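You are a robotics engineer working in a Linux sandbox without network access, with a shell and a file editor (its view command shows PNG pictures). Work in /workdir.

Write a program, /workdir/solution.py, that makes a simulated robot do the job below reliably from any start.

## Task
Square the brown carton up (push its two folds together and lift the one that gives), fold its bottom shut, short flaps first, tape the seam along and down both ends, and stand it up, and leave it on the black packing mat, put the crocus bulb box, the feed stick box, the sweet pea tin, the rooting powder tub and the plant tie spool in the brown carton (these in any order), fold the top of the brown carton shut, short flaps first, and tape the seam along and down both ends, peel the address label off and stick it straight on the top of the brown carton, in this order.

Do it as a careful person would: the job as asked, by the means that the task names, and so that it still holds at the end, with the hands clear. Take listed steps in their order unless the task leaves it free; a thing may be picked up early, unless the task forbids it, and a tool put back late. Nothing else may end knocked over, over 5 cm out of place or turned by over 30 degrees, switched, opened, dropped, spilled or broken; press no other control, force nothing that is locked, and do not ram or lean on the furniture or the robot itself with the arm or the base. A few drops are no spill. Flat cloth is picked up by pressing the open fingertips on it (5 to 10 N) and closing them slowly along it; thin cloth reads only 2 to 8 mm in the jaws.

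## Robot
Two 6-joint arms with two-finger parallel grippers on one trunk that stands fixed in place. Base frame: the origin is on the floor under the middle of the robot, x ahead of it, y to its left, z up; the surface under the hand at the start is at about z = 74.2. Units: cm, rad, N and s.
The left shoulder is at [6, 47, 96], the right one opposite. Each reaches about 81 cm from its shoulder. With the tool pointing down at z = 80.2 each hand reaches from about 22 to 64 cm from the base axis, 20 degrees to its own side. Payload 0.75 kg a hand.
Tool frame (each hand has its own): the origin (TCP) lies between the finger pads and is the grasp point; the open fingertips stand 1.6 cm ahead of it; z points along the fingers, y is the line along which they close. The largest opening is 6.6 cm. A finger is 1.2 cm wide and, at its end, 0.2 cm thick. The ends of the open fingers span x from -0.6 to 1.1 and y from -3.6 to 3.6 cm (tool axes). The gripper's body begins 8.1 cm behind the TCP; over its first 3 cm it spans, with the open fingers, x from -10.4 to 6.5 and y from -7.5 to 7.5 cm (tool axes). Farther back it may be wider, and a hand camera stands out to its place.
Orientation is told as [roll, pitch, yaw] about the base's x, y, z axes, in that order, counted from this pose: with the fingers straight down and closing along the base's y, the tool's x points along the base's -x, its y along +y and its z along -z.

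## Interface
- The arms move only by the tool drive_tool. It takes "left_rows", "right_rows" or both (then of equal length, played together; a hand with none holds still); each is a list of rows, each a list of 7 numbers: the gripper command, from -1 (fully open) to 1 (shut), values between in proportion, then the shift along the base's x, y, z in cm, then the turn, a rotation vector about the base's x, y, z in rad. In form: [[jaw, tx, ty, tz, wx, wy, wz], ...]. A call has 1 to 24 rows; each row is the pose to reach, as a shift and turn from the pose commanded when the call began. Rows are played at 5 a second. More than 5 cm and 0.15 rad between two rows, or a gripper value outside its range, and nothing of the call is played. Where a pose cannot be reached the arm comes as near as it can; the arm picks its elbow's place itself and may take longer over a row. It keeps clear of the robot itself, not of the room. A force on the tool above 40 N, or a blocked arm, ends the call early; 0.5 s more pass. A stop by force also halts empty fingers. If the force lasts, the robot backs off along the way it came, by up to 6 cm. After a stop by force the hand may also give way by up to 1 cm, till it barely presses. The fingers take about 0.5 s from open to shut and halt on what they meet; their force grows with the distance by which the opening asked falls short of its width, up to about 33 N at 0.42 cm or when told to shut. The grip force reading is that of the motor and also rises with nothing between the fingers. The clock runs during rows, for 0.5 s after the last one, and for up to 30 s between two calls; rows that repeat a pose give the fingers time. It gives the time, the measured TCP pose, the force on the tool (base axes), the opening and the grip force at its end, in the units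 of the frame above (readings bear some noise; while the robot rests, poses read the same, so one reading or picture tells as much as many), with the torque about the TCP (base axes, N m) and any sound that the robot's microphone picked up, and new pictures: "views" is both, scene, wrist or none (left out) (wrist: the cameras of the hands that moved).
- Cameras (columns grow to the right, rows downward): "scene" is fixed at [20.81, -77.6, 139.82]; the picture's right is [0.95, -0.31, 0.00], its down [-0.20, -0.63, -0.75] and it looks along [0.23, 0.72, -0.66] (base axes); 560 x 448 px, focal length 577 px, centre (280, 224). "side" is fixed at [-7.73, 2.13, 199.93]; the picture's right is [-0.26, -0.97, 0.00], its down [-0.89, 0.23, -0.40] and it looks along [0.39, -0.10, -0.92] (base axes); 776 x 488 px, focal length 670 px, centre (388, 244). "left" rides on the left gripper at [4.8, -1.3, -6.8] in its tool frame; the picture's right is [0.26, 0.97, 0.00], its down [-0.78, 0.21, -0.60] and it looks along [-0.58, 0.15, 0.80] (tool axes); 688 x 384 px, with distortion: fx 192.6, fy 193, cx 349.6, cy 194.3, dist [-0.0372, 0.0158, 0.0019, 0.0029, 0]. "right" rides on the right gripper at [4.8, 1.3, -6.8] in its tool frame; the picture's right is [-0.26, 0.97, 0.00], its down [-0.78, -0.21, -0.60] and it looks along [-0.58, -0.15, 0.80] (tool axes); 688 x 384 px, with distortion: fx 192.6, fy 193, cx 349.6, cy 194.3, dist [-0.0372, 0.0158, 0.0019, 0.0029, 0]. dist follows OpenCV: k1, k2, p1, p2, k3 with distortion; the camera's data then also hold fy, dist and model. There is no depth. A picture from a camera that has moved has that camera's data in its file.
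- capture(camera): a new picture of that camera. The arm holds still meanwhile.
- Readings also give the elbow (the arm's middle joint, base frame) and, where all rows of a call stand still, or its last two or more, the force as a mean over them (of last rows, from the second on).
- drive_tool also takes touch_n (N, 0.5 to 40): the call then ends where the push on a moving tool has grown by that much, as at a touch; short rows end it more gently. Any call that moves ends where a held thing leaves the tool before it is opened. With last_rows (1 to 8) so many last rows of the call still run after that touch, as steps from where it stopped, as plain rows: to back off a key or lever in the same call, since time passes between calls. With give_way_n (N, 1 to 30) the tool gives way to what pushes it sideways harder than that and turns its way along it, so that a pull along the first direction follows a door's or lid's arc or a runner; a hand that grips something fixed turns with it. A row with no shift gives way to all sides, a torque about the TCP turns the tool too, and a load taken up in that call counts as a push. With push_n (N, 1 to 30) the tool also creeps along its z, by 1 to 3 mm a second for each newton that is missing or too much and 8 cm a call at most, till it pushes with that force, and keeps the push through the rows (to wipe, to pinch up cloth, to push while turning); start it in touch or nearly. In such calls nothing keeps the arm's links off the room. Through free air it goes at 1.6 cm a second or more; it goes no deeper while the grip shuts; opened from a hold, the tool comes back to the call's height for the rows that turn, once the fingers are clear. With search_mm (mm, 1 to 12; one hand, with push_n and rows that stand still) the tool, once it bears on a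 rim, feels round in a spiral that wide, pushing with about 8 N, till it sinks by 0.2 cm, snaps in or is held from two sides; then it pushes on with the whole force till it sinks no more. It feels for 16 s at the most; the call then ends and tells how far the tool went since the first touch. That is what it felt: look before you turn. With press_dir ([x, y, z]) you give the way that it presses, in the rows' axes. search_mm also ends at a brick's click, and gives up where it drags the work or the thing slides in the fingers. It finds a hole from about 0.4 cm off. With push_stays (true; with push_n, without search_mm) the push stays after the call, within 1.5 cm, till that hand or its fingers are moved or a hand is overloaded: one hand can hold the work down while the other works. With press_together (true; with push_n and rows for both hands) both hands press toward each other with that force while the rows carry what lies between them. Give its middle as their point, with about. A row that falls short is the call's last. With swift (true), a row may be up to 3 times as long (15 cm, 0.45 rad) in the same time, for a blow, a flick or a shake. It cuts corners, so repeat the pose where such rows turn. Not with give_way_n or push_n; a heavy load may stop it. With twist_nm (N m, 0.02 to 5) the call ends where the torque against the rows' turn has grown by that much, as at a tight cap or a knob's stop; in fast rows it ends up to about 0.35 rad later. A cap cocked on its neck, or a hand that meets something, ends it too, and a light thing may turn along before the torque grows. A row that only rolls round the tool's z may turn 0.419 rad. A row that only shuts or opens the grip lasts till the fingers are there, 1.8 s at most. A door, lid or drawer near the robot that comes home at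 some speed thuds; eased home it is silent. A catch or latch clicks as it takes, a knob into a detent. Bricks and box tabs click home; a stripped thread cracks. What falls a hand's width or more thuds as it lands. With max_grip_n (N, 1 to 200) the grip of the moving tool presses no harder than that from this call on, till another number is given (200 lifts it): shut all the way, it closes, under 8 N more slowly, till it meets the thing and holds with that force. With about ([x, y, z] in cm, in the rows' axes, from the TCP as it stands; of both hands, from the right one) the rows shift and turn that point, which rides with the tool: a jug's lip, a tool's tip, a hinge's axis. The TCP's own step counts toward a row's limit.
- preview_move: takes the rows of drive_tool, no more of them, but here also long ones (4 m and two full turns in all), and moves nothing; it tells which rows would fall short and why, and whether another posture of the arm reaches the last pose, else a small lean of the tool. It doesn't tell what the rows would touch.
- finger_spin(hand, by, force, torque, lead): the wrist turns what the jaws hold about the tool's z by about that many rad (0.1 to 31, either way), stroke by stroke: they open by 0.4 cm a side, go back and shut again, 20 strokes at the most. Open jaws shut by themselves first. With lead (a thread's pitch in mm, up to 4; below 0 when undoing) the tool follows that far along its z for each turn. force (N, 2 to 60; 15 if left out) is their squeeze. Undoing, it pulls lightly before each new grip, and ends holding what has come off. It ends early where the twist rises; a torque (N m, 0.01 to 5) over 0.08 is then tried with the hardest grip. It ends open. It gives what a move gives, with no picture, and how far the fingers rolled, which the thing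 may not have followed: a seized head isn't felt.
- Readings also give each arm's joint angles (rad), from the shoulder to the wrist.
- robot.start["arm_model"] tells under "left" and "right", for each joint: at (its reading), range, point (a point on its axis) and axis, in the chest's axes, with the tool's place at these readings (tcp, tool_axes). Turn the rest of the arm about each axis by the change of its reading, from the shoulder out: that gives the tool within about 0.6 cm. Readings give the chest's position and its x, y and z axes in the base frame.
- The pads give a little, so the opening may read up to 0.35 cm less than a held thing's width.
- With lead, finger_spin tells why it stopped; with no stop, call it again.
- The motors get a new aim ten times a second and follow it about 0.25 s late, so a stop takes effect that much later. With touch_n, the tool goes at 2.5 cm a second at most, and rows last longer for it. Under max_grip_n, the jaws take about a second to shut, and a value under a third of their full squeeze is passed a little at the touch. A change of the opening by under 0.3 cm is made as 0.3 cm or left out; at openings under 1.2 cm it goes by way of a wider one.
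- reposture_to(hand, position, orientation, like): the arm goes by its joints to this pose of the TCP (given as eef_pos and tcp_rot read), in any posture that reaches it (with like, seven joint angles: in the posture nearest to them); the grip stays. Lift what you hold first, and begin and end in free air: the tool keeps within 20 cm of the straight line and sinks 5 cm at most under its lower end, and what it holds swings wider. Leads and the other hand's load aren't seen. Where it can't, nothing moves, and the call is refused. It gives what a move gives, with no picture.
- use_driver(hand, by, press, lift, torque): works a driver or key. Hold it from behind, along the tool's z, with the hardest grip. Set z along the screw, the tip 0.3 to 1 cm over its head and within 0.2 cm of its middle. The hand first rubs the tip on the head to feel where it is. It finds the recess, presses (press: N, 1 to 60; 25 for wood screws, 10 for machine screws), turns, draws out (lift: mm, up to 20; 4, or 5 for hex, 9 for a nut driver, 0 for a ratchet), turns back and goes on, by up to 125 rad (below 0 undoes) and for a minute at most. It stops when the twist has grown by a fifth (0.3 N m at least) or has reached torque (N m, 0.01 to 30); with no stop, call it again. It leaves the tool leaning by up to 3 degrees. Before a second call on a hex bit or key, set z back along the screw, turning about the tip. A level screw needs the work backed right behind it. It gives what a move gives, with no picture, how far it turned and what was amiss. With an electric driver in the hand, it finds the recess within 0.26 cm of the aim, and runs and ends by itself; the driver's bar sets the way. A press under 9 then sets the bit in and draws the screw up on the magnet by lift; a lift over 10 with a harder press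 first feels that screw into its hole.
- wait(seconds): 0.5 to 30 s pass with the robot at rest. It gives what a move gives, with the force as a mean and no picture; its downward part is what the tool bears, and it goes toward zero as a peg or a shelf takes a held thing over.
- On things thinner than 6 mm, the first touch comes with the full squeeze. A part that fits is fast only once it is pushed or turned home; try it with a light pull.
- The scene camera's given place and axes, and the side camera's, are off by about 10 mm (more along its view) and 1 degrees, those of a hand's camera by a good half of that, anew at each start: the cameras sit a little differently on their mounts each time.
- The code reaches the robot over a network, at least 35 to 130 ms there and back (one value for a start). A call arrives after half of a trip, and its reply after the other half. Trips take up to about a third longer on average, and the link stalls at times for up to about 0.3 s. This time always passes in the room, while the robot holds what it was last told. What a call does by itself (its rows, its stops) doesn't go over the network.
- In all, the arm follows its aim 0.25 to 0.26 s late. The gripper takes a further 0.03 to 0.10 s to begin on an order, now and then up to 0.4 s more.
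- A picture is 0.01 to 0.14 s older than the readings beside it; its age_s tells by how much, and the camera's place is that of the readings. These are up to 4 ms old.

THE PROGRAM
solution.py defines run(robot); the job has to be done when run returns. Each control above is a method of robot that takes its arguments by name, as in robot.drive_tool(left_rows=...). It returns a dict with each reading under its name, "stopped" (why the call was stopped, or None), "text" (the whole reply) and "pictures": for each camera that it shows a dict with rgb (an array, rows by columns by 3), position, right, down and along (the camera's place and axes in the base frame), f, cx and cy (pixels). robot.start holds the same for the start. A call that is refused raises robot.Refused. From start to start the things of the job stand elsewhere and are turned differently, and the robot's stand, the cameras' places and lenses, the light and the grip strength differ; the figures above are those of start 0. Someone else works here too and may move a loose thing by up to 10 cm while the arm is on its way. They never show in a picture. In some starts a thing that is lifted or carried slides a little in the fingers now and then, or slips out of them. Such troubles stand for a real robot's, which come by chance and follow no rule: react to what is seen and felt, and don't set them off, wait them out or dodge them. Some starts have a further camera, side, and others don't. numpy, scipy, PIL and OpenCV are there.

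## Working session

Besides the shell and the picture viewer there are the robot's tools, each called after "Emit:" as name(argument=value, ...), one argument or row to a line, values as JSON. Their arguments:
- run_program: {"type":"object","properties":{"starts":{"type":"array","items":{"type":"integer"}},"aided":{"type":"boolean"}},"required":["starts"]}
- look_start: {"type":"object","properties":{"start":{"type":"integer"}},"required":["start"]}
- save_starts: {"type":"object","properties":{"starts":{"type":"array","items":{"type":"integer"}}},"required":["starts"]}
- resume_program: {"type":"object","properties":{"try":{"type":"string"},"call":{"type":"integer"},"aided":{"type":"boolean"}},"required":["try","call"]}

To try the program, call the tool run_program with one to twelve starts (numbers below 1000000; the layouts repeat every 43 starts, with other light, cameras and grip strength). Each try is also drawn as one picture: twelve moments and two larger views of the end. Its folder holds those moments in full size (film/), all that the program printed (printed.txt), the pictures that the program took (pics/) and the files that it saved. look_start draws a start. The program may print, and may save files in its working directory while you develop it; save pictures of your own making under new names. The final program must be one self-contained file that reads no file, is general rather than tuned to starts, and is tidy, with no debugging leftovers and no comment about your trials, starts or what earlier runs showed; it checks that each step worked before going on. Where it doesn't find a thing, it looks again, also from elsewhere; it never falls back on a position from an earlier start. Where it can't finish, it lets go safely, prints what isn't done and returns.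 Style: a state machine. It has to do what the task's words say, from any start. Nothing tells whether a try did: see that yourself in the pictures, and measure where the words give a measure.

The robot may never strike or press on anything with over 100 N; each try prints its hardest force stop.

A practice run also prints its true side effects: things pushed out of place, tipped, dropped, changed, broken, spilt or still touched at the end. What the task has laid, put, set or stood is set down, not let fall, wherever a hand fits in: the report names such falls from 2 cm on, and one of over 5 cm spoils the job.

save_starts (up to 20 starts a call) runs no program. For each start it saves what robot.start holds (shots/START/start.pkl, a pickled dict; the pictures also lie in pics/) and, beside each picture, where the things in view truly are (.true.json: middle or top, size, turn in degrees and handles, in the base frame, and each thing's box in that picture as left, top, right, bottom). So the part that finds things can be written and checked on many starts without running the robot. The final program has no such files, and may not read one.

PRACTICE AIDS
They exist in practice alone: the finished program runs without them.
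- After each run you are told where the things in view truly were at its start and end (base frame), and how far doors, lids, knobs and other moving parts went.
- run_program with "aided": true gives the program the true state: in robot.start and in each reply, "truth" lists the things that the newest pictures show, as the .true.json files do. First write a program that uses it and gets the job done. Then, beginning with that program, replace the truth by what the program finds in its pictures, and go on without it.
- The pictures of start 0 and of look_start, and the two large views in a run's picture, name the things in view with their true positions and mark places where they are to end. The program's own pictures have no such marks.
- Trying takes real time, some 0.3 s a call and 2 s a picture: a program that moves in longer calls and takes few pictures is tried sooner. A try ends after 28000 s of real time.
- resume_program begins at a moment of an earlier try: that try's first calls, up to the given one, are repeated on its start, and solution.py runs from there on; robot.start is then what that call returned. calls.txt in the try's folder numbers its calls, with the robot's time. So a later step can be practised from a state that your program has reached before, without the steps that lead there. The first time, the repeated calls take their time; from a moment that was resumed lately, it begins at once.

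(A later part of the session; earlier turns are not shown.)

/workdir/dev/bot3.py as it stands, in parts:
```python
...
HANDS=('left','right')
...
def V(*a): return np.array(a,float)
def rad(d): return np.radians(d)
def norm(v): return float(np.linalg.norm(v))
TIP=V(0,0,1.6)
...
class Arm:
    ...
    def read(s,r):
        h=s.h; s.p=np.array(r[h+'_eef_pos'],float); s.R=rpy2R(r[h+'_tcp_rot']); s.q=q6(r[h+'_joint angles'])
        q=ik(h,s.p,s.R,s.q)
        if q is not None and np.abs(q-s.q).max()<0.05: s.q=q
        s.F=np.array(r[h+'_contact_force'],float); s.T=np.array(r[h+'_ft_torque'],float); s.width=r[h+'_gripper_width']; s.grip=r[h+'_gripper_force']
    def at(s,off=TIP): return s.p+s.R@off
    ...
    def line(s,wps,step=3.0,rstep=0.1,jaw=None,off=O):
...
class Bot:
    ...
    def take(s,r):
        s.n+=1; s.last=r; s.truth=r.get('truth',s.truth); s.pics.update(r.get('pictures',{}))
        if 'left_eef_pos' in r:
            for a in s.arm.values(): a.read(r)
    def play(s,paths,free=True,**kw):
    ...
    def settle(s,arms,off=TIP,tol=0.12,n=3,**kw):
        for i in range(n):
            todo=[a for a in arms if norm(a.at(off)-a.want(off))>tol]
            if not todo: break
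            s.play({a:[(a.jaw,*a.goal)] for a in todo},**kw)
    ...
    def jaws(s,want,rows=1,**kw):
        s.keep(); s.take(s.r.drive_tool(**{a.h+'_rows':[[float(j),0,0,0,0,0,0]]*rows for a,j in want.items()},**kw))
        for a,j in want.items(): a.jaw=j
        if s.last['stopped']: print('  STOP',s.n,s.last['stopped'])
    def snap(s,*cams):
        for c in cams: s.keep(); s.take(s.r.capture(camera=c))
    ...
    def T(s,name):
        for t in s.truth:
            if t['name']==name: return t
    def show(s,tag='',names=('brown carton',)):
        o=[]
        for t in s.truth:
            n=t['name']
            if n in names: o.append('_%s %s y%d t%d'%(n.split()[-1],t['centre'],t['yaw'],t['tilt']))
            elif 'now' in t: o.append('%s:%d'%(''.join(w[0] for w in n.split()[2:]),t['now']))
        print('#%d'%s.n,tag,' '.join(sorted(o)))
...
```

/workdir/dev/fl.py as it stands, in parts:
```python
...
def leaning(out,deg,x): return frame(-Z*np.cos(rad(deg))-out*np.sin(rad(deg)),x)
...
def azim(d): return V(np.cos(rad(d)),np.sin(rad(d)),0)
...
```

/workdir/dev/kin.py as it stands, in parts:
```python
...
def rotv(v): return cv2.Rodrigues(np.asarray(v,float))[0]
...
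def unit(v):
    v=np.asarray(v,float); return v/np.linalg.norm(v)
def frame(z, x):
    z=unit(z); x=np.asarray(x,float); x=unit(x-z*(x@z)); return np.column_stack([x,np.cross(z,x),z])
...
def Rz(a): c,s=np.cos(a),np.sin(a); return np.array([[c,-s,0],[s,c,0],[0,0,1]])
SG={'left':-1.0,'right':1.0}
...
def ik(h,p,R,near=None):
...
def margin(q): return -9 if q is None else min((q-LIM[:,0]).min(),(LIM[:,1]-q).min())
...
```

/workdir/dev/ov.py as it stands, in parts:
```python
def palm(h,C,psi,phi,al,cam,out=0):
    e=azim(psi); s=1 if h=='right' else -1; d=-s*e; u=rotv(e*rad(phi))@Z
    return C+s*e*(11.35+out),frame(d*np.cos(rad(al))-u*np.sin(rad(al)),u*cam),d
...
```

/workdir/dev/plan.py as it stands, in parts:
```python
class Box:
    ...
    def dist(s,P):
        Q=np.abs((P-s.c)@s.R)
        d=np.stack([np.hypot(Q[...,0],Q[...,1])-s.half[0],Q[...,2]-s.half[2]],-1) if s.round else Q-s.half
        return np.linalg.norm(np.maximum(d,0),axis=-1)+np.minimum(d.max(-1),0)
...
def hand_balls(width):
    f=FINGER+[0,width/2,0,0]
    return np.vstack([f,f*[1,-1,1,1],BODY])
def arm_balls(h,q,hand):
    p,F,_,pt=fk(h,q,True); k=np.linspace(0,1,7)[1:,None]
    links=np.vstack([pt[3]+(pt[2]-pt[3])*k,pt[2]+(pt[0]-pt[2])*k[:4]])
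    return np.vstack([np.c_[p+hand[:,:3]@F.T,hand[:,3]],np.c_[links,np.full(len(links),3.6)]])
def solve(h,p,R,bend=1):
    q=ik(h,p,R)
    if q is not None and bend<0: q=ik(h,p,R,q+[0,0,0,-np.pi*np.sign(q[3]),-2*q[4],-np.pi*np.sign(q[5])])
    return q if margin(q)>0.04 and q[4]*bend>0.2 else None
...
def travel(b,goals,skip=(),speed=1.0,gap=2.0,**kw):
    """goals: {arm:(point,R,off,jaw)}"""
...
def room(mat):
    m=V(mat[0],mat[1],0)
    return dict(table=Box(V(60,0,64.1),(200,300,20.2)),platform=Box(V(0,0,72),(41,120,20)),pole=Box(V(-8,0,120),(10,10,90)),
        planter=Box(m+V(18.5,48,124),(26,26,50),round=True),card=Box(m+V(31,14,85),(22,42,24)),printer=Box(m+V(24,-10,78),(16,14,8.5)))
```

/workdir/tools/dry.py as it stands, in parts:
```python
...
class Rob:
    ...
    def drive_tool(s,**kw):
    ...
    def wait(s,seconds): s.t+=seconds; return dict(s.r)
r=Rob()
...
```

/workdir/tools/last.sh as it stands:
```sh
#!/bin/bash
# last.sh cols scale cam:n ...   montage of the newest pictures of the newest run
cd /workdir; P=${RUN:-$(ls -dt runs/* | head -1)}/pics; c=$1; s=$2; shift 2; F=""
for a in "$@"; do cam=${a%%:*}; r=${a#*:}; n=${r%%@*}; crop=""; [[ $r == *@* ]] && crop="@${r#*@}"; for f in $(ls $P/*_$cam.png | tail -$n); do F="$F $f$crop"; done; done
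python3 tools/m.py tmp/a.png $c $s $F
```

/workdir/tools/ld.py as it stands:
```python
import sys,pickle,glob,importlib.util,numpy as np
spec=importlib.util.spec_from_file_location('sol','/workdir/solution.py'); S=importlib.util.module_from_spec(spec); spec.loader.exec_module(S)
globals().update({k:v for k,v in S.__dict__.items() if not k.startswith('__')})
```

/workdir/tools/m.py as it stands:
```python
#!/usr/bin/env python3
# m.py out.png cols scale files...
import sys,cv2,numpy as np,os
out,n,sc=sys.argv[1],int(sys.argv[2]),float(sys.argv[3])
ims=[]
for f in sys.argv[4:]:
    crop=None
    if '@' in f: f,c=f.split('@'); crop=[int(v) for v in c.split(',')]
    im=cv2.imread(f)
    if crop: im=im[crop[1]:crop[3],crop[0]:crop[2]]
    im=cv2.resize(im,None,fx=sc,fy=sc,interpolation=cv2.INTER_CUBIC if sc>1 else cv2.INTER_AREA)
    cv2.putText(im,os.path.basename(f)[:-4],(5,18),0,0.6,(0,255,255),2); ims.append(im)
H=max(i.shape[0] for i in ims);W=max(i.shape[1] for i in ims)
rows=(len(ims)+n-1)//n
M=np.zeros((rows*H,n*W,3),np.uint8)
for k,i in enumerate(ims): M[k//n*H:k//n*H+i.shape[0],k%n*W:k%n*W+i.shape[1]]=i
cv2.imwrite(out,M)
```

```bash
cd /workdir; cat > dev/e38.py <<'E'
def main(b):
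    L,R=b.L,b.R; c,e,n=b.mem['c']; psi=np.degrees(np.arctan2(e[1],e[0])); C0=V(c[0],c[1],85.1); cam={L:-1,R:1}; a0={L:35,R:45}
    def W(a,C,ps,phi,al,f=0,out=0):
        p,Rt,dd=palm(a.h,C,ps,phi,al,cam[a],out); return p,Rt,f*dd
    def rep(tag):
        b.snap('scene'); t=b.T('brown carton inside') or b.T('brown carton'); print(tag,b.n,t and (t.get('top',t.get('centre')),t['yaw']),(L.at()+R.at())/2,'gap %.2f'%norm(L.at()-R.at()),L.F,R.F)
    def both(fn,tag='',**kw):
        P={a:[(a.jaw,p-Rt@TIP,Rt,F) for p,Rt,F in fn(a)] for a in (L,R)}
        ok=b.play(P,**{'free':False,**kw}); rep(tag)
    N=10
    both(lambda a:[W(a,C0,psi,0,a0[a],0,o) for o in (2,1.2,0.6,0.2)]+[W(a,C0,psi,0,a0[a],f) for f in (2,5,8,N,N)],'sq')
    both(lambda a:[W(a,C0-z*n,psi,0,a0[a],N) for z in (0.5,1,1.5,2)],'side')
    both(lambda a:[W(a,C0-z*n,psi,0,a0[a],N) for z in (1.5,1,0.5,0)],'back')
    both(lambda a:[W(a,C0,psi,0,a0[a],f,o) for f,o in ((5,0),(0,0),(0,1),(0,2))],'out',free=True)
    b.jaws({L:1,R:1})
    both(lambda a:[W(a,C0,psi,0,a0[a],0,o) for o in (1.2,0.6,0.2)]+[W(a,C0,psi,0,a0[a],f) for f in (2,5,8,N,N)],'sq')
    both(lambda a:[W(a,C0+z*Z,psi,0,a0[a],N) for z in (1,2,3)],'up')
    both(lambda a:[W(a,C0+z*Z,psi,0,a0[a],N) for z in (2,1,0)],'down')
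    both(lambda a:[W(a,C0,psi,0,a0[a],f,o) for f,o in ((5,0),(0,0),(0,1),(0,2))],'out',free=True)
    a0={L:20,R:30}; b.jaws({L:-1,R:-1})
    both(lambda a:[W(a,C0+2*Z,psi,0,a0[a],0,o) for o in (2,2,2,1.2,0.6,0.2)]+[W(a,C0+2*Z,psi,0,a0[a],f) for f in (2,5,8,N,N)],'sq')
    both(lambda a:[W(a,C0+z*Z,psi,0,a0[a],N) for z in (3,4,5)],'up')
    both(lambda a:[W(a,C0+z*Z,psi,0,a0[a],N) for z in (4,3,2)],'down')
    both(lambda a:[W(a,C0+2*Z,psi,0,a0[a],f) for f in (6,2,0)],'light')
    rows=[[-1,0,0,0,0,0,0]]*8+[[-1,0,0,z,0,0,0] for z in (0.5,1,1.5,2,2.5,3)]
    b.take(b.r.drive_tool(left_rows=rows,right_rows=rows,push_n=15,press_together=True,about=((L.at()+R.at())/2-R.p).tolist())); print(b.last['text'][-700:]); rep('together')
E
./mk -r 058 185 dev/sq.py dev/fl.py dev/gun.py dev/ov.py dev/e38.py; python3 tools/dry.py
```

```text
ok t=24
```

Emit:
resume_program(
  try="058_start21",
  call=185,
  aided=true,
)

```text
start 21: the program ran to its end; ended at 321 s after 28 calls; force stops 0; side effects: sw carton right is still touched; sw carton left is still touched; sw carton does not stay where it was left; picture: runs/061_start21/film.png
truly, at the start (base frame, cm): brown carton middle [38.5, 0.5, 74.4], turned -90.0 degrees; black packing mat top [38.5, -7.0, 74.2], turned 90.0 degrees; crocus bulb box middle [33.4, 27.2, 76.0], turned -89.0 degrees; brown carton inside top [34.0, 0.5, 82.0], turned -90.0 degrees; feed stick box middle [42.5, 24.8, 75.2], turned -70.0 degrees; sweet pea tin middle [54.4, 19.2, 75.1], turned -37.0 degrees; rooting powder tub middle [56.6, 27.4, 76.0], turned -85.0 degrees; plant tie spool middle [56.5, 3.4, 76.0], turned 29.0 degrees; address label middle [61.5, -17.0, 81.5], turned -90.0 degrees; hanging planter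 middle [57.0, 41.0, 121.1], turned 90.0 degrees; brown carton front bottom flap middle [29.6, 0.5, 74.4], turned to 0.0 degrees (shut 90.0, open 0.0); brown carton back bottom flap middle [29.6, -14.5, 75.3], turned to 0.0 degrees (shut 90.0, open 0.0); brown carton left wall middle [38.5, 4.0, 75.0], turned to 2.0 degrees (shut 90.0, open 0.0); brown carton left bottom flap middle [30.0, 4.0, 75.0], turned to 0.0 degrees (shut 90.0, open 0.0); brown carton back wall middle [38.5, -14.5, 75.3], turned to 178.0 degrees (shut 90.0, open 0.0); brown carton left top flap middle [47.0, 4.0, 75.0], turned to 0.0 degrees (shut 90.0, open 0.0)
truly, at the end (base frame, cm): brown carton middle [44.0, -5.9, 88.0], turned 133.0 degrees; crocus bulb box middle [33.4, 27.2, 76.0], turned -89.0 degrees; brown carton inside top [38.0, -10.7, 92.5], turned 133.0 degrees; feed stick box middle [42.5, 24.8, 75.2], turned -70.0 degrees; sweet pea tin middle [54.4, 19.2, 75.1], turned -37.0 degrees; rooting powder tub middle [56.6, 27.4, 76.0], turned -85.0 degrees; plant tie spool middle [56.5, 3.4, 76.0], turned 29.0 degrees; address label middle [61.5, -17.0, 81.5], turned -90.0 degrees; brown carton right wall middle [30.6, -2.7, 86.7], turned to 87.4 degrees (shut 90.0, open 0.0); brown carton left wall middle [45.7, -19.0, 89.4], turned to 87.4 degrees (shut 90.0, open 0.0); brown carton right bottom flap middle [32.7, -5.2, 91.8], turned to 89.7 degrees (shut 90.0, open 0.0); brown carton left bottom flap middle [42.9, -15.7, 93.6], turned to 89.8 degrees (shut 90.0, open 0.0); brown carton left top flap middle [46.4, -19.8, 80.9], turned to 0.0 degrees (shut 90.0, open 0.0); brown carton right top flap middle [31.3, -3.5, 78.3], turned to -0.0 degrees (shut 90.0, open 0.0); brown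 carton back bottom flap middle [34.7, -12.8, 93.1], turned to 89.8 degrees (shut 90.0, open 0.0); brown carton back wall middle [32.3, -15.8, 88.0], turned to 92.6 degrees (shut 90.0, open 0.0)
truly, parts that move: brown carton front bottom flap turns from 90 (shut) to 0 (open) degrees: 0 at the start, 0 to 88.5 on the way, 88.5 at the end; brown carton back bottom flap turns from 90 (shut) to 0 (open) degrees: 0 at the start, 0 to 90 on the way, 89.8 at the end; brown carton left wall turns from 90 (shut) to 0 (open) degrees: 2 at the start, 2 to 87.5 on the way, 87.4 at the end; brown carton left bottom flap turns from 90 (shut) to 0 (open) degrees: 0 at the start, 0 to 90.1 on the way, 89.8 at the end; brown carton back wall turns from 90 (shut) to 0 (open) degrees: 178 at the start, 92.5 to 178 on the way, 92.6 at the end; brown carton left top flap turns from 90 (shut) to 0 (open) degrees: 0 at the start, 0 to 0 on the way, 0 at the end; brown carton right bottom flap turns from 90 (shut) to 0 (open) degrees: 89.7 at the start, 89.7 to 89.7 on the way, 89.7 at the end; brown carton right wall turns from 90 (shut) to 0 (open) degrees: 87.5 at the start, 87.4 to 87.5 on the way, 87.4 at the end
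sq 187 ([38.0, -9.9, 91.3], 134.0) [ 37.77 -10.06  84.6 ] gap 23.75 [-12.   18.2   3.7] [12.4 -8.6 -2.8]
side 189 ([38.1, -10.0, 91.3], 135.0) [ 36.41 -11.49  84.69] gap 23.74 [-10.9  17.8   2.3] [18.5 -5.7 -3.1]
back 191 ([38.2, -10.0, 91.3], 135.0) [ 37.96 -10.25  85.04] gap 23.77 [-7.3  0.  -4.9] [ -1.6 -11.9   0.9]
out 193 ([38.1, -9.9, 91.3], 135.0) [37.93 -9.76 85.06] gap 26.64 [ 2.4 -5.8 -3. ] [-11.4  -3.    1.3]
sq 196 ([38.0, -9.9, 91.3], 136.0) [ 37.74 -10.1   84.68] gap 23.71 [-11.8  16.    2.4] [14.1 -7.8 -3.6]
up 198 ([38.0, -10.0, 91.3], 136.0) [ 37.87 -10.03  87.51] gap 23.77 [-10.2   9.9  -4.7] [ 8.6 -9.3 -4.5]
down 200 ([38.1, -10.1, 91.3], 137.0) [ 37.92 -10.19  85.11] gap 23.75 [-8.4  7.5  3.8] [10.3 -8.5  2.8]
out 202 ([37.9, -10.0, 91.3], 137.0) [37.88 -9.79 85.11] gap 26.80 [ 2.5 -6.4 -3.5] [-11.5  -2.6   2.1]
sq 205 ([37.8, -10.0, 91.3], 135.0) [ 37.75 -10.03  86.61] gap 23.66 [-11.8  16.    3.2] [  6.9 -11.4  -2.2]
up 207 ([37.9, -10.1, 91.3], 135.0) [ 37.9  -10.    89.53] gap 23.64 [-9.3 11.6 -4.4] [  7.9 -11.4  -3.4]
down 209 ([37.9, -10.1, 91.3], 135.0) [ 37.87 -10.08  86.98] gap 23.65 [-11.4  15.9   4. ] [  8.1 -10.4   2.5]
light 211 ([38.0, -10.1, 91.3], 135.0) [ 37.88 -10.15  86.89] gap 23.69 [-5.7  7.3  2.3] [ 1.4 -3.5  2.7]
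0.04, -0.18]
left_gripper_width: 6.57
left_gripper_force: 0.1
left_joint angles: [1.29, 0.501, 0.0, 2.014, 0.763, -0.621, -0.483]
left_elbow: [11.42, 28.1, 119.5]
right_eef_pos: [47.32, -20.76, 89.63]
right_tcp_rot: [-0.021, 1.021, -0.894]
right_contact_force: [20.2, -11.6, 0.0]
right_ft_torque: [-0.14, -0.06, 0.68]
right_gripper_width: 6.55
right_gripper_force: 0.1
right_joint angles: [0.248, 0.838, 0.0, 1.129, 0.887, 1.714, 1.005]
right_elbow: [31.5, -40.6, 111.61]
left joints allow a turn about the tool's z of: [2.443, -3.491]
right joints allow a turn about the tool's z of: [1.92, -4.014]
chest position: [-0.0, -0.01, 95.99]
chest axes: [[1.0, 0.0, 0.0], [0.0, 1.0, 0.0], [0.0, 0.0, 1.0]]
together 213 ([38.0, -10.7, 92.5], 133.0) [ 38.   -11.5   87.53] gap 23.70 [-13.5  16.4  -9. ] [ 20.2 -11.6   0. ]
```

```bash
cd /workdir; cat > dev/e38.py <<'E'
def main(b):
    L,R=b.L,b.R
    def rep(tag):
        print({k:v for k,v in b.last.items() if not k.startswith(('left','right','chest','truth','pictures','text'))})
        b.snap('scene'); print(tag,b.n,[b.T('brown carton %s wall'%w) and b.T('brown carton %s wall'%w)['centre'] for w in ('right','left')],L.at(),R.at(),'gap %.2f'%norm(L.at()-R.at()),L.F,R.F)
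    def tog(ds,N=12,**kw):
        rows=[[-1,*d,0,0,0] for d in ds]
        b.take(b.r.drive_tool(left_rows=rows,right_rows=rows,push_n=N,press_together=True,about=((L.at()+R.at())/2-R.p).tolist(),**kw)); rep('tog')
    def plain(ds):
        rows=[[-1,*d,0,0,0] for d in ds]
        b.take(b.r.drive_tool(left_rows=rows,right_rows=rows)); rep('plain')
    tog([(0,0,0)]*6)
    plain([(0,0,z) for z in (0.5,1,1.5,2)])
    plain([(0,0,-z) for z in (0.5,1,1.5,2)])
    tog([(0,0,z) for z in (0,0,0,0.5,1,1.5,2,2.5,3)])
    b.wait(2); rep('wait')
    plain([(0,0,z) for z in (0.5,1,1.5,2)])
    b.wait(2); rep('wait')
E
./mk -r 061 210 dev/sq.py dev/fl.py dev/gun.py dev/ov.py dev/e38.py; python3 tools/dry.py
```

```text
ok t=12
```

Emit:
resume_program(
  try="061_start21",
  call=210,
  aided=true,
)

```text
start 21: the program ran to its end; ended at 332 s after 14 calls; force stops 0; side effects: sw carton right is still touched; sw carton left is still touched; picture: runs/062_start21/film.png
truly, at the start (base frame, cm): brown carton middle [38.5, 0.5, 74.4], turned -90.0 degrees; black packing mat top [38.5, -7.0, 74.2], turned 90.0 degrees; crocus bulb box middle [33.4, 27.2, 76.0], turned -89.0 degrees; brown carton inside top [34.0, 0.5, 82.0], turned -90.0 degrees; feed stick box middle [42.5, 24.8, 75.2], turned -70.0 degrees; sweet pea tin middle [54.4, 19.2, 75.1], turned -37.0 degrees; rooting powder tub middle [56.6, 27.4, 76.0], turned -85.0 degrees; plant tie spool middle [56.5, 3.4, 76.0], turned 29.0 degrees; address label middle [61.5, -17.0, 81.5], turned -90.0 degrees; hanging planter middle [57.0, 41.0, 121.1], turned 90.0 degrees; brown carton front bottom flap middle [29.6, 0.5, 74.4], turned to 0.0 degrees (shut 90.0, open 0.0); brown carton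 back bottom flap middle [29.6, -14.5, 75.3], turned to 0.0 degrees (shut 90.0, open 0.0); brown carton left wall middle [38.5, 4.0, 75.0], turned to 2.0 degrees (shut 90.0, open 0.0); brown carton left bottom flap middle [30.0, 4.0, 75.0], turned to 0.0 degrees (shut 90.0, open 0.0); brown carton back wall middle [38.5, -14.5, 75.3], turned to 178.0 degrees (shut 90.0, open 0.0); brown carton left top flap middle [47.0, 4.0, 75.0], turned to 0.0 degrees (shut 90.0, open 0.0)
truly, at the end (base frame, cm): brown carton middle [44.2, -6.0, 87.6], turned 133.0 degrees; crocus bulb box middle [33.4, 27.2, 76.0], turned -89.0 degrees; brown carton inside top [38.4, -11.0, 92.1], turned 133.0 degrees; feed stick box middle [42.5, 24.8, 75.2], turned -70.0 degrees; sweet pea tin middle [54.4, 19.2, 75.1], turned -37.0 degrees; rooting powder tub middle [56.6, 27.4, 76.0], turned -85.0 degrees; plant tie spool middle [56.5, 3.4, 76.0], turned 29.0 degrees; address label middle [61.5, -17.0, 81.5], turned -90.0 degrees; brown carton left wall middle [46.0, -19.2, 88.5], turned to 87.4 degrees (shut 90.0, open 0.0); brown carton right wall middle [30.8, -2.9, 86.8], turned to 87.4 degrees (shut 90.0, open 0.0); brown carton right bottom flap middle [33.0, -5.5, 91.7], turned to 89.7 degrees (shut 90.0, open 0.0); brown carton left bottom flap middle [43.3, -16.0, 92.9], turned to 89.8 degrees (shut 90.0, open 0.0); brown carton left top flap middle [46.4, -19.7, 80.0], turned to 0.0 degrees (shut 90.0, open 0.0); brown carton right top flap middle [31.2, -3.4, 78.3], turned to -0.0 degrees (shut 90.0, open 0.0); brown carton back bottom flap middle [35.1, -13.1, 92.7], turned to 89.7 degrees (shut 90.0, open 0.0); brown carton front bottom flap middle [41.2, -8.3, 92.8], turned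 to 88.4 degrees (shut 90.0, open 0.0)
truly, parts that move: brown carton front bottom flap turns from 90 (shut) to 0 (open) degrees: 0 at the start, 0 to 88.5 on the way, 88.4 at the end; brown carton back bottom flap turns from 90 (shut) to 0 (open) degrees: 0 at the start, 0 to 90 on the way, 89.7 at the end; brown carton left wall turns from 90 (shut) to 0 (open) degrees: 2 at the start, 2 to 87.5 on the way, 87.4 at the end; brown carton left bottom flap turns from 90 (shut) to 0 (open) degrees: 0 at the start, 0 to 90.1 on the way, 89.8 at the end; brown carton back wall turns from 90 (shut) to 0 (open) degrees: 178 at the start, 92.5 to 178 on the way, 92.6 at the end; brown carton left top flap turns from 90 (shut) to 0 (open) degrees: 0 at the start, 0 to 0 on the way, 0 at the end; brown carton right wall turns from 90 (shut) to 0 (open) degrees: 87.5 at the start, 87.4 to 87.5 on the way, 87.4 at the end; brown carton right top flap turns from 90 (shut) to 0 (open) degrees: -0 at the start, -0 to -0 on the way, -0 at the end
{'stopped': None, 'clock': 319.2}
tog 212 [[30.3, -2.4, 86.8], [45.8, -18.5, 86.8]] [29.5  -2.62 86.17] [ 46.27 -19.41  85.67] gap 23.74 [-11.5  17.8   3.9] [20.4 -7.1 -3.6]
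{'stopped': None, 'clock': 320.8}
plain 214 [[30.3, -2.4, 86.8], [45.8, -18.5, 87.2]] [29.58 -2.59 86.81] [ 46.15 -19.49  87.34] gap 23.68 [-8.4  9.9 -4.9] [11.8 -8.4 -3. ]
{'stopped': None, 'clock': 322.4}
plain 216 [[30.4, -2.5, 86.8], [45.9, -18.6, 87.1]] [29.59 -2.72 86.27] [ 46.44 -19.43  86.91] gap 23.73 [-9.6 13.9  4.1] [ 9.3 -8.   2.8]
{'stopped': None, 'clock': 325.0}
tog 218 [[30.6, -2.7, 86.8], [45.8, -18.9, 88.7]] [29.53 -3.14 86.74] [ 46.36 -19.66  88.6 ] gap 23.66 [-13.3  15.6  -8.2] [ 19.1 -11.8  -0.7]
{'stopped': None, 'clock': 327.7}
wait 220 [[30.6, -2.7, 86.8], [45.9, -19.0, 88.6]] [29.55 -3.23 86.91] [ 46.4  -19.75  88.69] gap 23.67 [-13.1  14.6  -7.5] [ 18.5 -11.2  -1.7]
{'stopped': None, 'clock': 329.3}
plain 222 [[30.7, -2.9, 86.8], [45.9, -19.1, 88.6]] [29.55 -3.21 88.76] [ 46.25 -19.93  90.29] gap 23.69 [-12.5  15.6  -7.9] [  9.8 -13.9  -3.4]
{'stopped': None, 'clock': 332.1}
wait 224 [[30.8, -2.9, 86.8], [46.0, -19.2, 88.5]] [29.55 -3.25 88.89] [ 46.34 -19.96  90.41] gap 23.74 [-13.   15.5  -7.2] [ 10.9 -13.4  -2.6]
```

```bash
cd /workdir; cat > dev/e38.py <<'E'
def main(b):
    L,R=b.L,b.R; c,e,n=b.mem['c']; C0=V(c[0],c[1],86.5); cam={L:-1,R:1}; a0={L:25,R:30}; sg={L:-1,R:1}; w=6.6
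    def W(a,z,f=0,out=0):
        s=sg[a]; k=C0+s*(11.35*e-7.85*n); d=-s*unit(e-n); al=rad(a0[a])
        return k+d*(w/2-out-0.6*np.sin(al))+z*Z,frame(d*np.cos(al)-Z*np.sin(al),Z*cam[a]),-f*s*unit(11.35*e-7.85*n)
    def rep(tag):
        b.snap('scene'); t=b.T('brown carton inside') or b.T('brown carton'); print(tag,b.n,t and (t.get('top',t.get('centre')),t['yaw']),L.at(),R.at(),'gap %.2f'%norm(L.at()-R.at()),L.F,R.F)
    def both(fn,tag='',**kw):
        P={a:[(a.jaw,p-Rt@TIP,Rt,F) for p,Rt,F in fn(a)] for a in (L,R)}
        ok=b.play(P,**{'free':False,**kw}); rep(tag)
    N=10
    travel(b,{a:(*W(a,0,0,6)[:2],TIP,-1) for a in (L,R)}); b.settle([L,R])
    both(lambda a:[W(a,0,0,o) for o in (4,2,1.2,0.6,0.2)]+[W(a,0,f) for f in (2,5,8,N,N)],'sq')
    both(lambda a:[W(a,z,N) for z in (1,2,3)],'up')
    b.wait(2); rep('wait')
    both(lambda a:[W(a,z,N) for z in (2,1,0)],'down')
    both(lambda a:[W(a,0,f,o) for f,o in ((5,0),(0,0),(0,1),(0,2))],'out',free=True)
    a0={L:5,R:5}
    both(lambda a:[W(a,1,0,o) for o in (2,2,2,1.2,0.6,0.2)]+[W(a,1,f) for f in (2,5,8,N,N)],'sq')
    both(lambda a:[W(a,z,N) for z in (2,3,4)],'up')
    b.wait(2); rep('wait')
E
./mk -r 058 185 dev/sq.py dev/fl.py dev/gun.py dev/ov.py dev/e38.py; python3 tools/dry.py
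```

```text
ok t=21
```

Emit:
resume_program(
  try="058_start21",
  call=185,
  aided=true,
)

```text
start 21: the program ran to its end; ended at 316 s after 18 calls; force stops 0; side effects: sw carton is still touched; sw carton right is still touched; sw carton back is still touched; sw carton left is still touched; picture: runs/063_start21/film.png
truly, at the start (base frame, cm): brown carton middle [38.5, 0.5, 74.4], turned -90.0 degrees; black packing mat top [38.5, -7.0, 74.2], turned 90.0 degrees; crocus bulb box middle [33.4, 27.2, 76.0], turned -89.0 degrees; brown carton inside top [34.0, 0.5, 82.0], turned -90.0 degrees; feed stick box middle [42.5, 24.8, 75.2], turned -70.0 degrees; sweet pea tin middle [54.4, 19.2, 75.1], turned -37.0 degrees; rooting powder tub middle [56.6, 27.4, 76.0], turned -85.0 degrees; plant tie spool middle [56.5, 3.4, 76.0], turned 29.0 degrees; address label middle [61.5, -17.0, 81.5], turned -90.0 degrees; hanging planter middle [57.0, 41.0, 121.1], turned 90.0 degrees; brown carton front bottom flap middle [29.6, 0.5, 74.4], turned to 0.0 degrees (shut 90.0, open 0.0); brown carton back bottom flap middle [29.6, -14.5, 75.3], turned to 0.0 degrees (shut 90.0, open 0.0); brown carton left wall middle [38.5, 4.0, 75.0], turned to 2.0 degrees (shut 90.0, open 0.0); brown carton left bottom flap middle [30.0, 4.0, 75.0], turned to 0.0 degrees (shut 90.0, open 0.0); brown carton back wall middle [38.5, -14.5, 75.3], turned to 178.0 degrees (shut 90.0, open 0.0); brown carton left top flap middle [47.0, 4.0, 75.0], turned to 0.0 degrees (shut 90.0, open 0.0)
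truly, at the end (base frame, cm): brown carton middle [42.5, -4.3, 88.7], turned 139.0 degrees; crocus bulb box middle [33.4, 27.2, 76.0], turned -89.0 degrees; brown carton inside top [37.6, -10.4, 93.0], turned 139.0 degrees; feed stick box middle [42.5, 24.8, 75.2], turned -70.0 degrees; sweet pea tin middle [54.4, 19.2, 75.1], turned -37.0 degrees; rooting powder tub middle [56.6, 27.4, 76.0], turned -85.0 degrees; plant tie spool middle [56.5, 3.4, 76.0], turned 29.0 degrees; address label middle [61.5, -17.0, 81.5], turned -90.0 degrees; brown carton right wall middle [28.7, -2.7, 89.0], turned to 87.4 degrees (shut 90.0, open 0.0); brown carton left wall middle [45.7, -17.2, 88.0], turned to 87.4 degrees (shut 90.0, open 0.0); brown carton left bottom flap middle [43.0, -14.8, 92.9], turned to 90.1 degrees (shut 90.0, open 0.0); brown carton right bottom flap middle [31.6, -5.5, 93.5], turned to 89.7 degrees (shut 90.0, open 0.0); brown carton back wall middle [32.0, -15.6, 88.4], turned to 92.6 degrees (shut 90.0, open 0.0); brown carton back bottom flap middle [34.6, -12.9, 93.5], turned to 89.9 degrees (shut 90.0, open 0.0); brown carton front bottom flap middle [40.1, -7.5, 93.8], turned to 88.5 degrees (shut 90.0, open 0.0); brown carton right top flap middle [28.6, -2.3, 80.5], turned to -0.0 degrees (shut 90.0, open 0.0)
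truly, parts that move: brown carton front bottom flap turns from 90 (shut) to 0 (open) degrees: 0 at the start, 0 to 88.5 on the way, 88.5 at the end; brown carton back bottom flap turns from 90 (shut) to 0 (open) degrees: 0 at the start, 0 to 90 on the way, 89.9 at the end; brown carton left wall turns from 90 (shut) to 0 (open) degrees: 2 at the start, 2 to 87.5 on the way, 87.4 at the end; brown carton left bottom flap turns from 90 (shut) to 0 (open) degrees: 0 at the start, 0 to 90.1 on the way, 90.1 at the end; brown carton back wall turns from 90 (shut) to 0 (open) degrees: 178 at the start, 92.5 to 178 on the way, 92.6 at the end; brown carton left top flap turns from 90 (shut) to 0 (open) degrees: 0 at the start, 0 to 0 on the way, 0 at the end; brown carton right wall turns from 90 (shut) to 0 (open) degrees: 87.5 at the start, 87.4 to 87.5 on the way, 87.4 at the end; brown carton right top flap turns from 90 (shut) to 0 (open) degrees: -0 at the start, -0 to -0 on the way, -0 at the end
sq 189 ([38.0, -10.2, 91.3], 138.0) [34.78  0.42 86.54] [ 40.83 -20.59  86.88] gap 21.87 [-9.4 13.7  1.9] [-0.5 -9.   1.3]
up 191 ([37.8, -10.2, 94.0], 138.0) [34.64  0.43 89.04] [ 40.68 -20.54  89.55] gap 21.83 [-2.1 10.4 -6. ] [  2.5 -10.3  -4.1]
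wait 193 ([37.9, -10.2, 94.0], 138.0) [34.64  0.42 89.17] [ 40.74 -20.53  89.62] gap 21.83 [-1.9  8.3 -5.4] [  4.5 -10.9  -3.2]
down 195 ([37.6, -10.1, 91.3], 139.0) [34.35  0.37 86.58] [ 40.54 -20.49  86.87] gap 21.76 [-1.4  9.2  2.4] [ 7.1 -9.8  3. ]
out 197 ([37.6, -10.1, 91.3], 137.0) [35.57  2.85 86.44] [ 40.12 -22.39  86.32] gap 25.65 [ 4.4 -5.2 -4.1] [ 6.5  1.9 -4.5]
sq 199 ([38.2, -10.4, 91.3], 140.0) [34.67 -0.13 87.76] [ 41.51 -20.58  89.25] gap 21.62 [-5.4  8.   2.2] [ -2.9 -12.1  25. ]
up 201 ([37.6, -10.4, 93.0], 139.0) [34.04  0.01 90.  ] [ 40.79 -20.45  90.48] gap 21.55 [ 1.   4.3 -7.4] [ 9.  -7.7 -3.7]
wait 203 ([37.6, -10.4, 93.0], 139.0) [33.98  0.03 90.03] [ 40.74 -20.44  90.47] gap 21.56 [-1.   4.9 -6.8] [ 8.4 -8.1 -4.3]
```

```bash
cd /workdir; cat > dev/ov.py <<'E'
def corner(h,C,Rc,al,cam,f=0,out=0):
    s=SG[h]; e,n,u=Rc.T; k=s*(11.35*e-7.85*n); d=-s*unit(e-n); al=rad(al)
    return C+k+d*(3.3-out-0.6*abs(np.sin(al))),frame(d*np.cos(al)-u*np.sin(al),u*cam),-f*unit(k)
def overpath(c,psi,to,land,sg,d=7.0):
    C0=V(c[0],c[1],92.1-d); C1=V(to[0],to[1],74.2+d); M=V(min(to[0],c[0],38)-1,(c[1]+to[1])/2,94.5); R0_=Rz(rad(psi)); ax=unit(R0_@V(1,-1,0))
    turn=rad(land-(psi-90))
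    up=[(C0+(M-C0)*[t*t,t*t,t],R0_,1,t) for t in np.linspace(0,1,9)]
    roll=[(M,rotv(ax*f*sg)@R0_,np.cos(f),1) for f in np.linspace(0,np.pi,31)[1:]]
    down=[(C1+(M-C1)*[t*t,t*t,t],Rz(turn*(1-t))@roll[-1][1],-1,t) for t in np.linspace(1,0,13)[1:]]
    return up,roll,down
E
cat > tmp/f1.py <<'E'
exec(open('/workdir/tools/ld.py').read()); exec(open('/workdir/dev/ov.py').read())
import itertools
W=room((38.5,-7)); hb=hand_balls(6.6)
def score(h,pa,cam,bend,a0,am,a1):
    P=[]
    for C,Rc,k,t in pa:
        a=a0 if k>0 else a1; p,R,_=corner(h,C,Rc,k*(a+(am-a)*t),cam); P.append((p-R@TIP,R))
    q=solve(h,*P[0],bend)
    if q is None: return V(-9,0,0,0)
    qs=[q]
    for p,R in P[1:]:
        q=ik(h,p,R,qs[-1])
        if q is None: return V(-9,0,0,0)
        qs.append(q)
    qs=np.array(qs); B=np.array([arm_balls(h,q,hb)[:-4] for q in qs])
    return V(min(margin(q) for q in qs),(qs[:,4]*bend).min(),qs[:,2].min(),min((W[k].dist(B[...,:3])-B[...,3]).min() for k in ('table','platform')))
for sg in (1,-1):
  for h in HANDS:
    best=[]
    for a0,a1,am in itertools.product((30,40),(30,40,50),(10,30)):
      for cam in (1,-1):
        m=np.array([score(h,sum(overpath(c,-45,to,-135,sg),[]),cam,1,a0,am,a1) for c,to in (((37.5,-14),(37.5,-30)),((40,-14),(42.5,-30)),((40,-6),(43,-10)),((37.5,-10),(37.5,-15)))])
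        m=m.min(0); best.append((min(m[0]*2,m[1]-0.1,m[2]-0.5,m[3]/8),a0,am,a1,cam,m))
    for x in sorted(best,key=lambda x:-x[0])[:4]: print(sg,h,'%.2f'%x[0],*x[1:])
E
python3 tmp/f1.py
```

```text
1 left -18.00 30 10 30 1 [-9.  0.  0.  0.]
1 left -18.00 30 10 30 -1 [-9.  0.  0.  0.]
1 left -18.00 30 30 30 1 [-9.  0.  0.  0.]
1 left -18.00 30 30 30 -1 [-9.  0.  0.  0.]
1 right 0.76 30 10 40 1 [0.43 0.86 1.97 6.69]
1 right 0.76 30 30 40 1 [0.43 0.86 1.97 6.69]
1 right 0.76 40 10 40 1 [0.43 0.86 1.93 6.69]
1 right 0.76 40 30 40 1 [0.43 0.86 1.93 6.69]
-1 left -18.00 30 10 30 1 [-9.  0.  0.  0.]
-1 left -18.00 30 10 30 -1 [-9.  0.  0.  0.]
-1 left -18.00 30 30 30 1 [-9.  0.  0.  0.]
-1 left -18.00 30 30 30 -1 [-9.  0.  0.  0.]
-1 right 0.76 30 10 40 -1 [0.53 0.86 1.97 6.37]
-1 right 0.76 30 30 40 -1 [0.5  0.86 1.92 6.37]
-1 right 0.76 40 10 40 -1 [0.53 0.86 1.93 6.37]
-1 right 0.76 40 30 40 -1 [0.5  0.86 1.92 6.37]
```

```bash
cd /workdir; python3 - <<'E'
s=open('tmp/f1.py').read(); s=s[:s.index('for sg in (1,-1):')]
s+='''
for c,to in (((37.5,-14),(37.5,-30)),((37.5,-14),(37.5,-26)),((40,-14),(42,-26)),((40,-14),(42,-22)),((40,-6),(43,-10)),((37.5,-10),(37.5,-15))):
  for land in (-135,-120):
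    best=[]
    for a0,a1,am in itertools.product((20,30,40),(25,35),(10,30)):
      for sg,cam in ((1,1),(1,-1)):
        m=score('left',sum(overpath(c,-45,to,land,sg),[]),cam,1,a0,am,a1); best.append((min(m[0]*2,m[1]-0.1,m[2]-0.5,m[3]/8),a0,am,a1,cam,m))
    for x in sorted(best,key=lambda x:-x[0])[:2]: print(c,to,land,'%.2f'%x[0],*x[1:])
'''
open('tmp/f2.py','w').write(s)
E
python3 tmp/f2.py
```

```text
(37.5, -14) (37.5, -30) -135 0.06 20 10 25 1 [0.03 0.58 0.76 5.04]
(37.5, -14) (37.5, -30) -135 0.06 20 30 25 1 [0.03 0.33 0.76 5.04]
(37.5, -14) (37.5, -30) -120 0.16 20 10 35 1 [0.2  0.26 1.   5.09]
(37.5, -14) (37.5, -30) -120 0.16 20 30 35 1 [0.2  0.26 0.99 5.09]
(37.5, -14) (37.5, -26) -135 0.37 20 10 35 1 [0.18 0.59 0.96 5.09]
(37.5, -14) (37.5, -26) -135 0.37 30 10 35 1 [0.18 0.59 0.96 6.64]
(37.5, -14) (37.5, -26) -120 0.25 20 10 25 1 [0.3  0.35 1.34 5.04]
(37.5, -14) (37.5, -26) -120 0.25 30 10 25 1 [0.3  0.35 1.34 5.04]
(40, -14) (42, -26) -135 0.09 20 10 25 1 [0.04 0.67 0.79 5.04]
(40, -14) (42, -26) -135 0.09 20 30 25 1 [0.04 0.36 0.79 5.04]
(40, -14) (42, -26) -120 0.25 20 10 25 1 [0.23 0.35 1.19 5.04]
(40, -14) (42, -26) -120 0.25 20 30 25 1 [0.23 0.35 1.16 5.04]
(40, -14) (42, -22) -135 0.38 20 10 35 1 [0.19 0.67 0.97 5.09]
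(40, -14) (42, -22) -135 0.38 30 10 35 1 [0.19 0.66 0.97 6.64]
(40, -14) (42, -22) -120 0.33 20 10 25 1 [0.32 0.43 1.39 5.04]
(40, -14) (42, -22) -120 0.33 30 10 25 1 [0.32 0.43 1.39 5.04]
(40, -6) (43, -10) -135 0.64 30 10 35 1 [0.42 0.74 1.46 6.64]
(40, -6) (43, -10) -135 0.64 20 10 35 1 [0.42 0.74 1.46 5.09]
(40, -6) (43, -10) -120 0.57 20 10 25 1 [0.47 0.67 1.78 5.04]
(40, -6) (43, -10) -120 0.57 30 10 25 1 [0.47 0.67 1.78 5.04]
(37.5, -10) (37.5, -15) -135 0.63 20 10 25 1 [0.4  0.75 1.56 5.04]
(37.5, -10) (37.5, -15) -135 0.59 30 10 25 1 [0.4  0.69 1.56 5.04]
(37.5, -10) (37.5, -15) -120 0.50 20 10 25 1 [0.34 0.6  1.71 5.04]
(37.5, -10) (37.5, -15) -120 0.50 30 10 25 1 [0.34 0.6  1.71 5.04]
```

```bash
cd /workdir; cat >> dev/ov.py <<'E'
def turnover(b,c,e,to,N=10,dbg=True):
    L,R=b.L,b.R; psi=np.degrees(np.arctan2(e[1],e[0])); up,roll,down=overpath(c,psi,to,-135,1); pitch={L:(30,10,35),R:(30,10,40)}
    def W(a,C,Rc,k,t,f=N,out=0,dz=0):
        a0,am,a1=pitch[a]; al=a0 if k>0 else a1
        return corner(a.h,C+dz*Z,Rc,k*(al+(am-al)*t),1,f,out)
    def both(fn,**kw):
        ok=b.play({a:[(a.jaw,p-Rt@TIP,Rt,F) for p,Rt,F in fn(a)] for a in (L,R)},**{'free':False,**kw})
        if dbg: b.snap('scene'); t=b.T('brown carton'); print(b.n,t and (t['centre'],t['yaw'],t['tilt']),'gap %.2f'%norm(L.at()-R.at()),L.F,R.F)
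        return ok
    travel(b,{a:(*W(a,*up[0],0,6)[:2],TIP,-1) for a in (L,R)}); b.settle([L,R])
    both(lambda a:[W(a,*up[0],0,o) for o in (4,2,1.2,0.6,0.2)]+[W(a,*up[0],f) for f in (2,5,8,N,N)])
    both(lambda a:[W(a,*x) for x in up[1:]]); both(lambda a:[W(a,*x) for x in roll[:15]]); both(lambda a:[W(a,*x) for x in roll[15:]])
    both(lambda a:[W(a,*x) for x in down[:-1]]+[W(a,*down[-1],dz=z) for z in (0.5,0,-0.4,-0.8,-0.8)])
    both(lambda a:[W(a,*down[-1],f,o,z) for f,o,z in ((5,0,-0.4),(0,0,0),(0,1,0),(0,3,0),(0,5,1),(0,7,4),(0,8,8),(0,8,12),(0,8,16))],free=True)
def upright(b,yaw):
    b.snap('side'); t=b.T('brown carton inside')
    if not t or t['top'][2]<83: print('no truth'); return V(37.5,-15,84.6),azim(45),azim(135)
    print(t); e=azim(t['yaw']); e=e*np.sign(e@azim(yaw)); return V(*t['top'][:2],84.6),e,np.cross(Z,e)
def splay(b,c,e,n,to=75):
    L,R=b.L,b.R; out={L:n,R:-n}
    def W(a,t,f=0,up=0):
        o=out[a]; m=o*np.cos(rad(t))-Z*np.sin(rad(t))
        return c+7.5*o+5.5*(o*np.sin(rad(t))+Z*np.cos(rad(t)))-0.6*m+up*Z,leaning(o,40,o),f*m
    travel(b,{a:(*W(a,-25,0,6)[:2],TIP,1) for a in (L,R)}); b.settle([L,R])
    b.play({a:a.line([W(a,-25),W(a,-10,1)]+[W(a,t,2) for t in np.linspace(0,to,9)],1.5,off=TIP) for a in (L,R)},free=False)
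    b.snap('side','scene'); b.show('pressed')
    b.play({a:a.line([W(a,to-20,0,1),W(a,20,0,3),W(a,20,0,9)],2,off=TIP) for a in (L,R)})
    b.snap('side','scene'); b.show('free'); b.wait(10); b.snap('side'); b.show('later')
E
cat > dev/e37.py <<'E'
def main(b):
    L,R=b.L,b.R; c,e,n=b.mem['c']
    turnover(b,c,e,(37.5,-15))
    c,e,n=b.mem['c']=upright(b,45); b.show()
    b.world['carton']=Box(c-1.5*Z,(23,16,18.3),np.column_stack([e,n,Z]))
    splay(b,c,e,n)
E
./mk -r 058 179 dev/sq.py dev/fl.py dev/gun.py dev/ov.py dev/e37.py; python3 tools/dry.py; sed -n 176,181p runs/058_start21/calls.txt
```

```text
ok t=47
176 277.0 s capture
177 279.0 s drive_tool
178 283.2 s reposture_to
179 283.3 s capture
180 285.0 s drive_tool
181 288.0 s reposture_to
```

Emit:
resume_program(
  try="058_start21",
  call=179,
  aided=true,
)

```text
start 21: the program ran to its end; ended at 333 s after 28 calls; force stops 0; side effects: none; picture: runs/064_start21/film.png
truly, at the start (base frame, cm): brown carton middle [38.5, 0.5, 74.4], turned -90.0 degrees; black packing mat top [38.5, -7.0, 74.2], turned 90.0 degrees; crocus bulb box middle [33.4, 27.2, 76.0], turned -89.0 degrees; brown carton inside top [34.0, 0.5, 82.0], turned -90.0 degrees; feed stick box middle [42.5, 24.8, 75.2], turned -70.0 degrees; sweet pea tin middle [54.4, 19.2, 75.1], turned -37.0 degrees; rooting powder tub middle [56.6, 27.4, 76.0], turned -85.0 degrees; plant tie spool middle [56.5, 3.4, 76.0], turned 29.0 degrees; address label middle [61.5, -17.0, 81.5], turned -90.0 degrees; hanging planter middle [57.0, 41.0, 121.1], turned 90.0 degrees; brown carton front bottom flap middle [29.6, 0.5, 74.4], turned to 0.0 degrees (shut 90.0, open 0.0); brown carton back bottom flap middle [29.6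, -14.5, 75.3], turned to 0.0 degrees (shut 90.0, open 0.0); brown carton left wall middle [38.5, 4.0, 75.0], turned to 2.0 degrees (shut 90.0, open 0.0); brown carton left bottom flap middle [30.0, 4.0, 75.0], turned to 0.0 degrees (shut 90.0, open 0.0); brown carton back wall middle [38.5, -14.5, 75.3], turned to 178.0 degrees (shut 90.0, open 0.0); brown carton left top flap middle [47.0, 4.0, 75.0], turned to 0.0 degrees (shut 90.0, open 0.0)
truly, at the end (base frame, cm): brown carton middle [31.8, -9.0, 79.8], turned 42.0 degrees; black packing mat top [38.5, -7.0, 74.2], turned 90.0 degrees; crocus bulb box middle [33.4, 27.2, 76.0], turned -89.0 degrees; brown carton inside top [36.8, -14.7, 75.2], turned 42.0 degrees; feed stick box middle [42.5, 24.8, 75.2], turned -70.0 degrees; sweet pea tin middle [54.4, 19.2, 75.1], turned -37.0 degrees; rooting powder tub middle [56.6, 27.4, 76.0], turned -85.0 degrees; plant tie spool middle [56.5, 3.4, 76.0], turned 29.0 degrees; address label middle [61.5, -17.0, 81.5], turned -90.0 degrees; brown carton front top flap middle [30.6, -7.8, 88.2], turned to -30.2 degrees (shut 90.0, open 0.0); brown carton back top flap middle [44.2, -22.1, 87.3], turned to -40.8 degrees (shut 90.0, open 0.0); brown carton right top flap middle [45.6, -7.3, 88.1], turned to -0.0 degrees (shut 90.0, open 0.0); brown carton left top flap middle [28.9, -22.2, 88.1], turned to 0.0 degrees (shut 90.0, open 0.0); brown carton back wall middle [42.4, -20.1, 79.4], turned to 92.6 degrees (shut 90.0, open 0.0); brown carton right wall middle [45.5, -7.1, 79.6], turned to 87.4 degrees (shut 90.0, open 0.0); brown carton left wall middle [28.8, -22.0, 79.6], turned to 87.4 degrees (shut 90.0, open 0.0)
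truly, parts that move: brown carton front bottom flap turns from 90 (shut) to 0 (open) degrees: 0 at the start, 0 to 88.5 on the way, 88.5 at the end; brown carton back bottom flap turns from 90 (shut) to 0 (open) degrees: 0 at the start, 0 to 90 on the way, 90 at the end; brown carton left wall turns from 90 (shut) to 0 (open) degrees: 2 at the start, 2 to 87.5 on the way, 87.4 at the end; brown carton left bottom flap turns from 90 (shut) to 0 (open) degrees: 0 at the start, 0 to 90.1 on the way, 90.1 at the end; brown carton back wall turns from 90 (shut) to 0 (open) degrees: 178 at the start, 92.5 to 178 on the way, 92.6 at the end; brown carton left top flap turns from 90 (shut) to 0 (open) degrees: 0 at the start, 0 to 0 on the way, 0 at the end; brown carton right bottom flap turns from 90 (shut) to 0 (open) degrees: 89.7 at the start, 89.7 to 89.7 on the way, 89.7 at the end; brown carton right wall turns from 90 (shut) to 0 (open) degrees: 87.5 at the start, 87.4 to 87.5 on the way, 87.4 at the end
184 ([43.5, -4.7, 86.8], 136.0, 90) gap 22.02 [-6.5 14.2  3.2] [ -2.7 -12.4   0.7]
186 ([41.8, -7.2, 96.1], 136.0, 92) gap 21.52 [-3.2 11.3 -3.8] [ 8.3 -7.8 -5.5]
188 ([34.5, -7.0, 99.7], 88.0, 132) gap 21.47 [-6.3 12.9 -1.3] [-3.7 -8.7  6. ]
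190 ([30.8, -6.5, 93.1], 40.0, 94) gap 20.91 [ 9.8  2.5 -4.4] [ 3.4 -7.  -3.6]
192 ([32.0, -9.2, 79.8], 40.0, 91) gap 21.00 [-1.8 12.4  4.7] [-6.8 -6.6  7.1]
194 ([31.6, -9.2, 79.4], 40.0, 88) gap 37.70 [-0.5  1.  -4.1] [-1.   0.3 -3.7]
no truth
#195  _carton [31.6, -9.2, 79.4] y40 t88 btf:1 ftf:0 ltf:0 lw:87 rtf:0 rw:87
#202 pressed _carton [31.6, -8.8, 79.4] y42 t89 btf:-82 bw:92 fbf:88 ftf:-63 ltf:0 rtf:0
#205 free _carton [31.8, -9.0, 79.8] y42 t91 btf:-40 bw:92 fbf:88 ftf:-30 ltf:0 lw:87 rtf:0 rw:87
#207 later _carton [31.8, -9.0, 79.8] y42 t91 btf:-40 bw:92 fbf:88 ftf:-30 ltf:0 lw:87 rtf:0 rw:87
```

```bash
cd /workdir; tools/last.sh 4 1.2 scene:8@60,30,420,400
```

```text
(no output)
```

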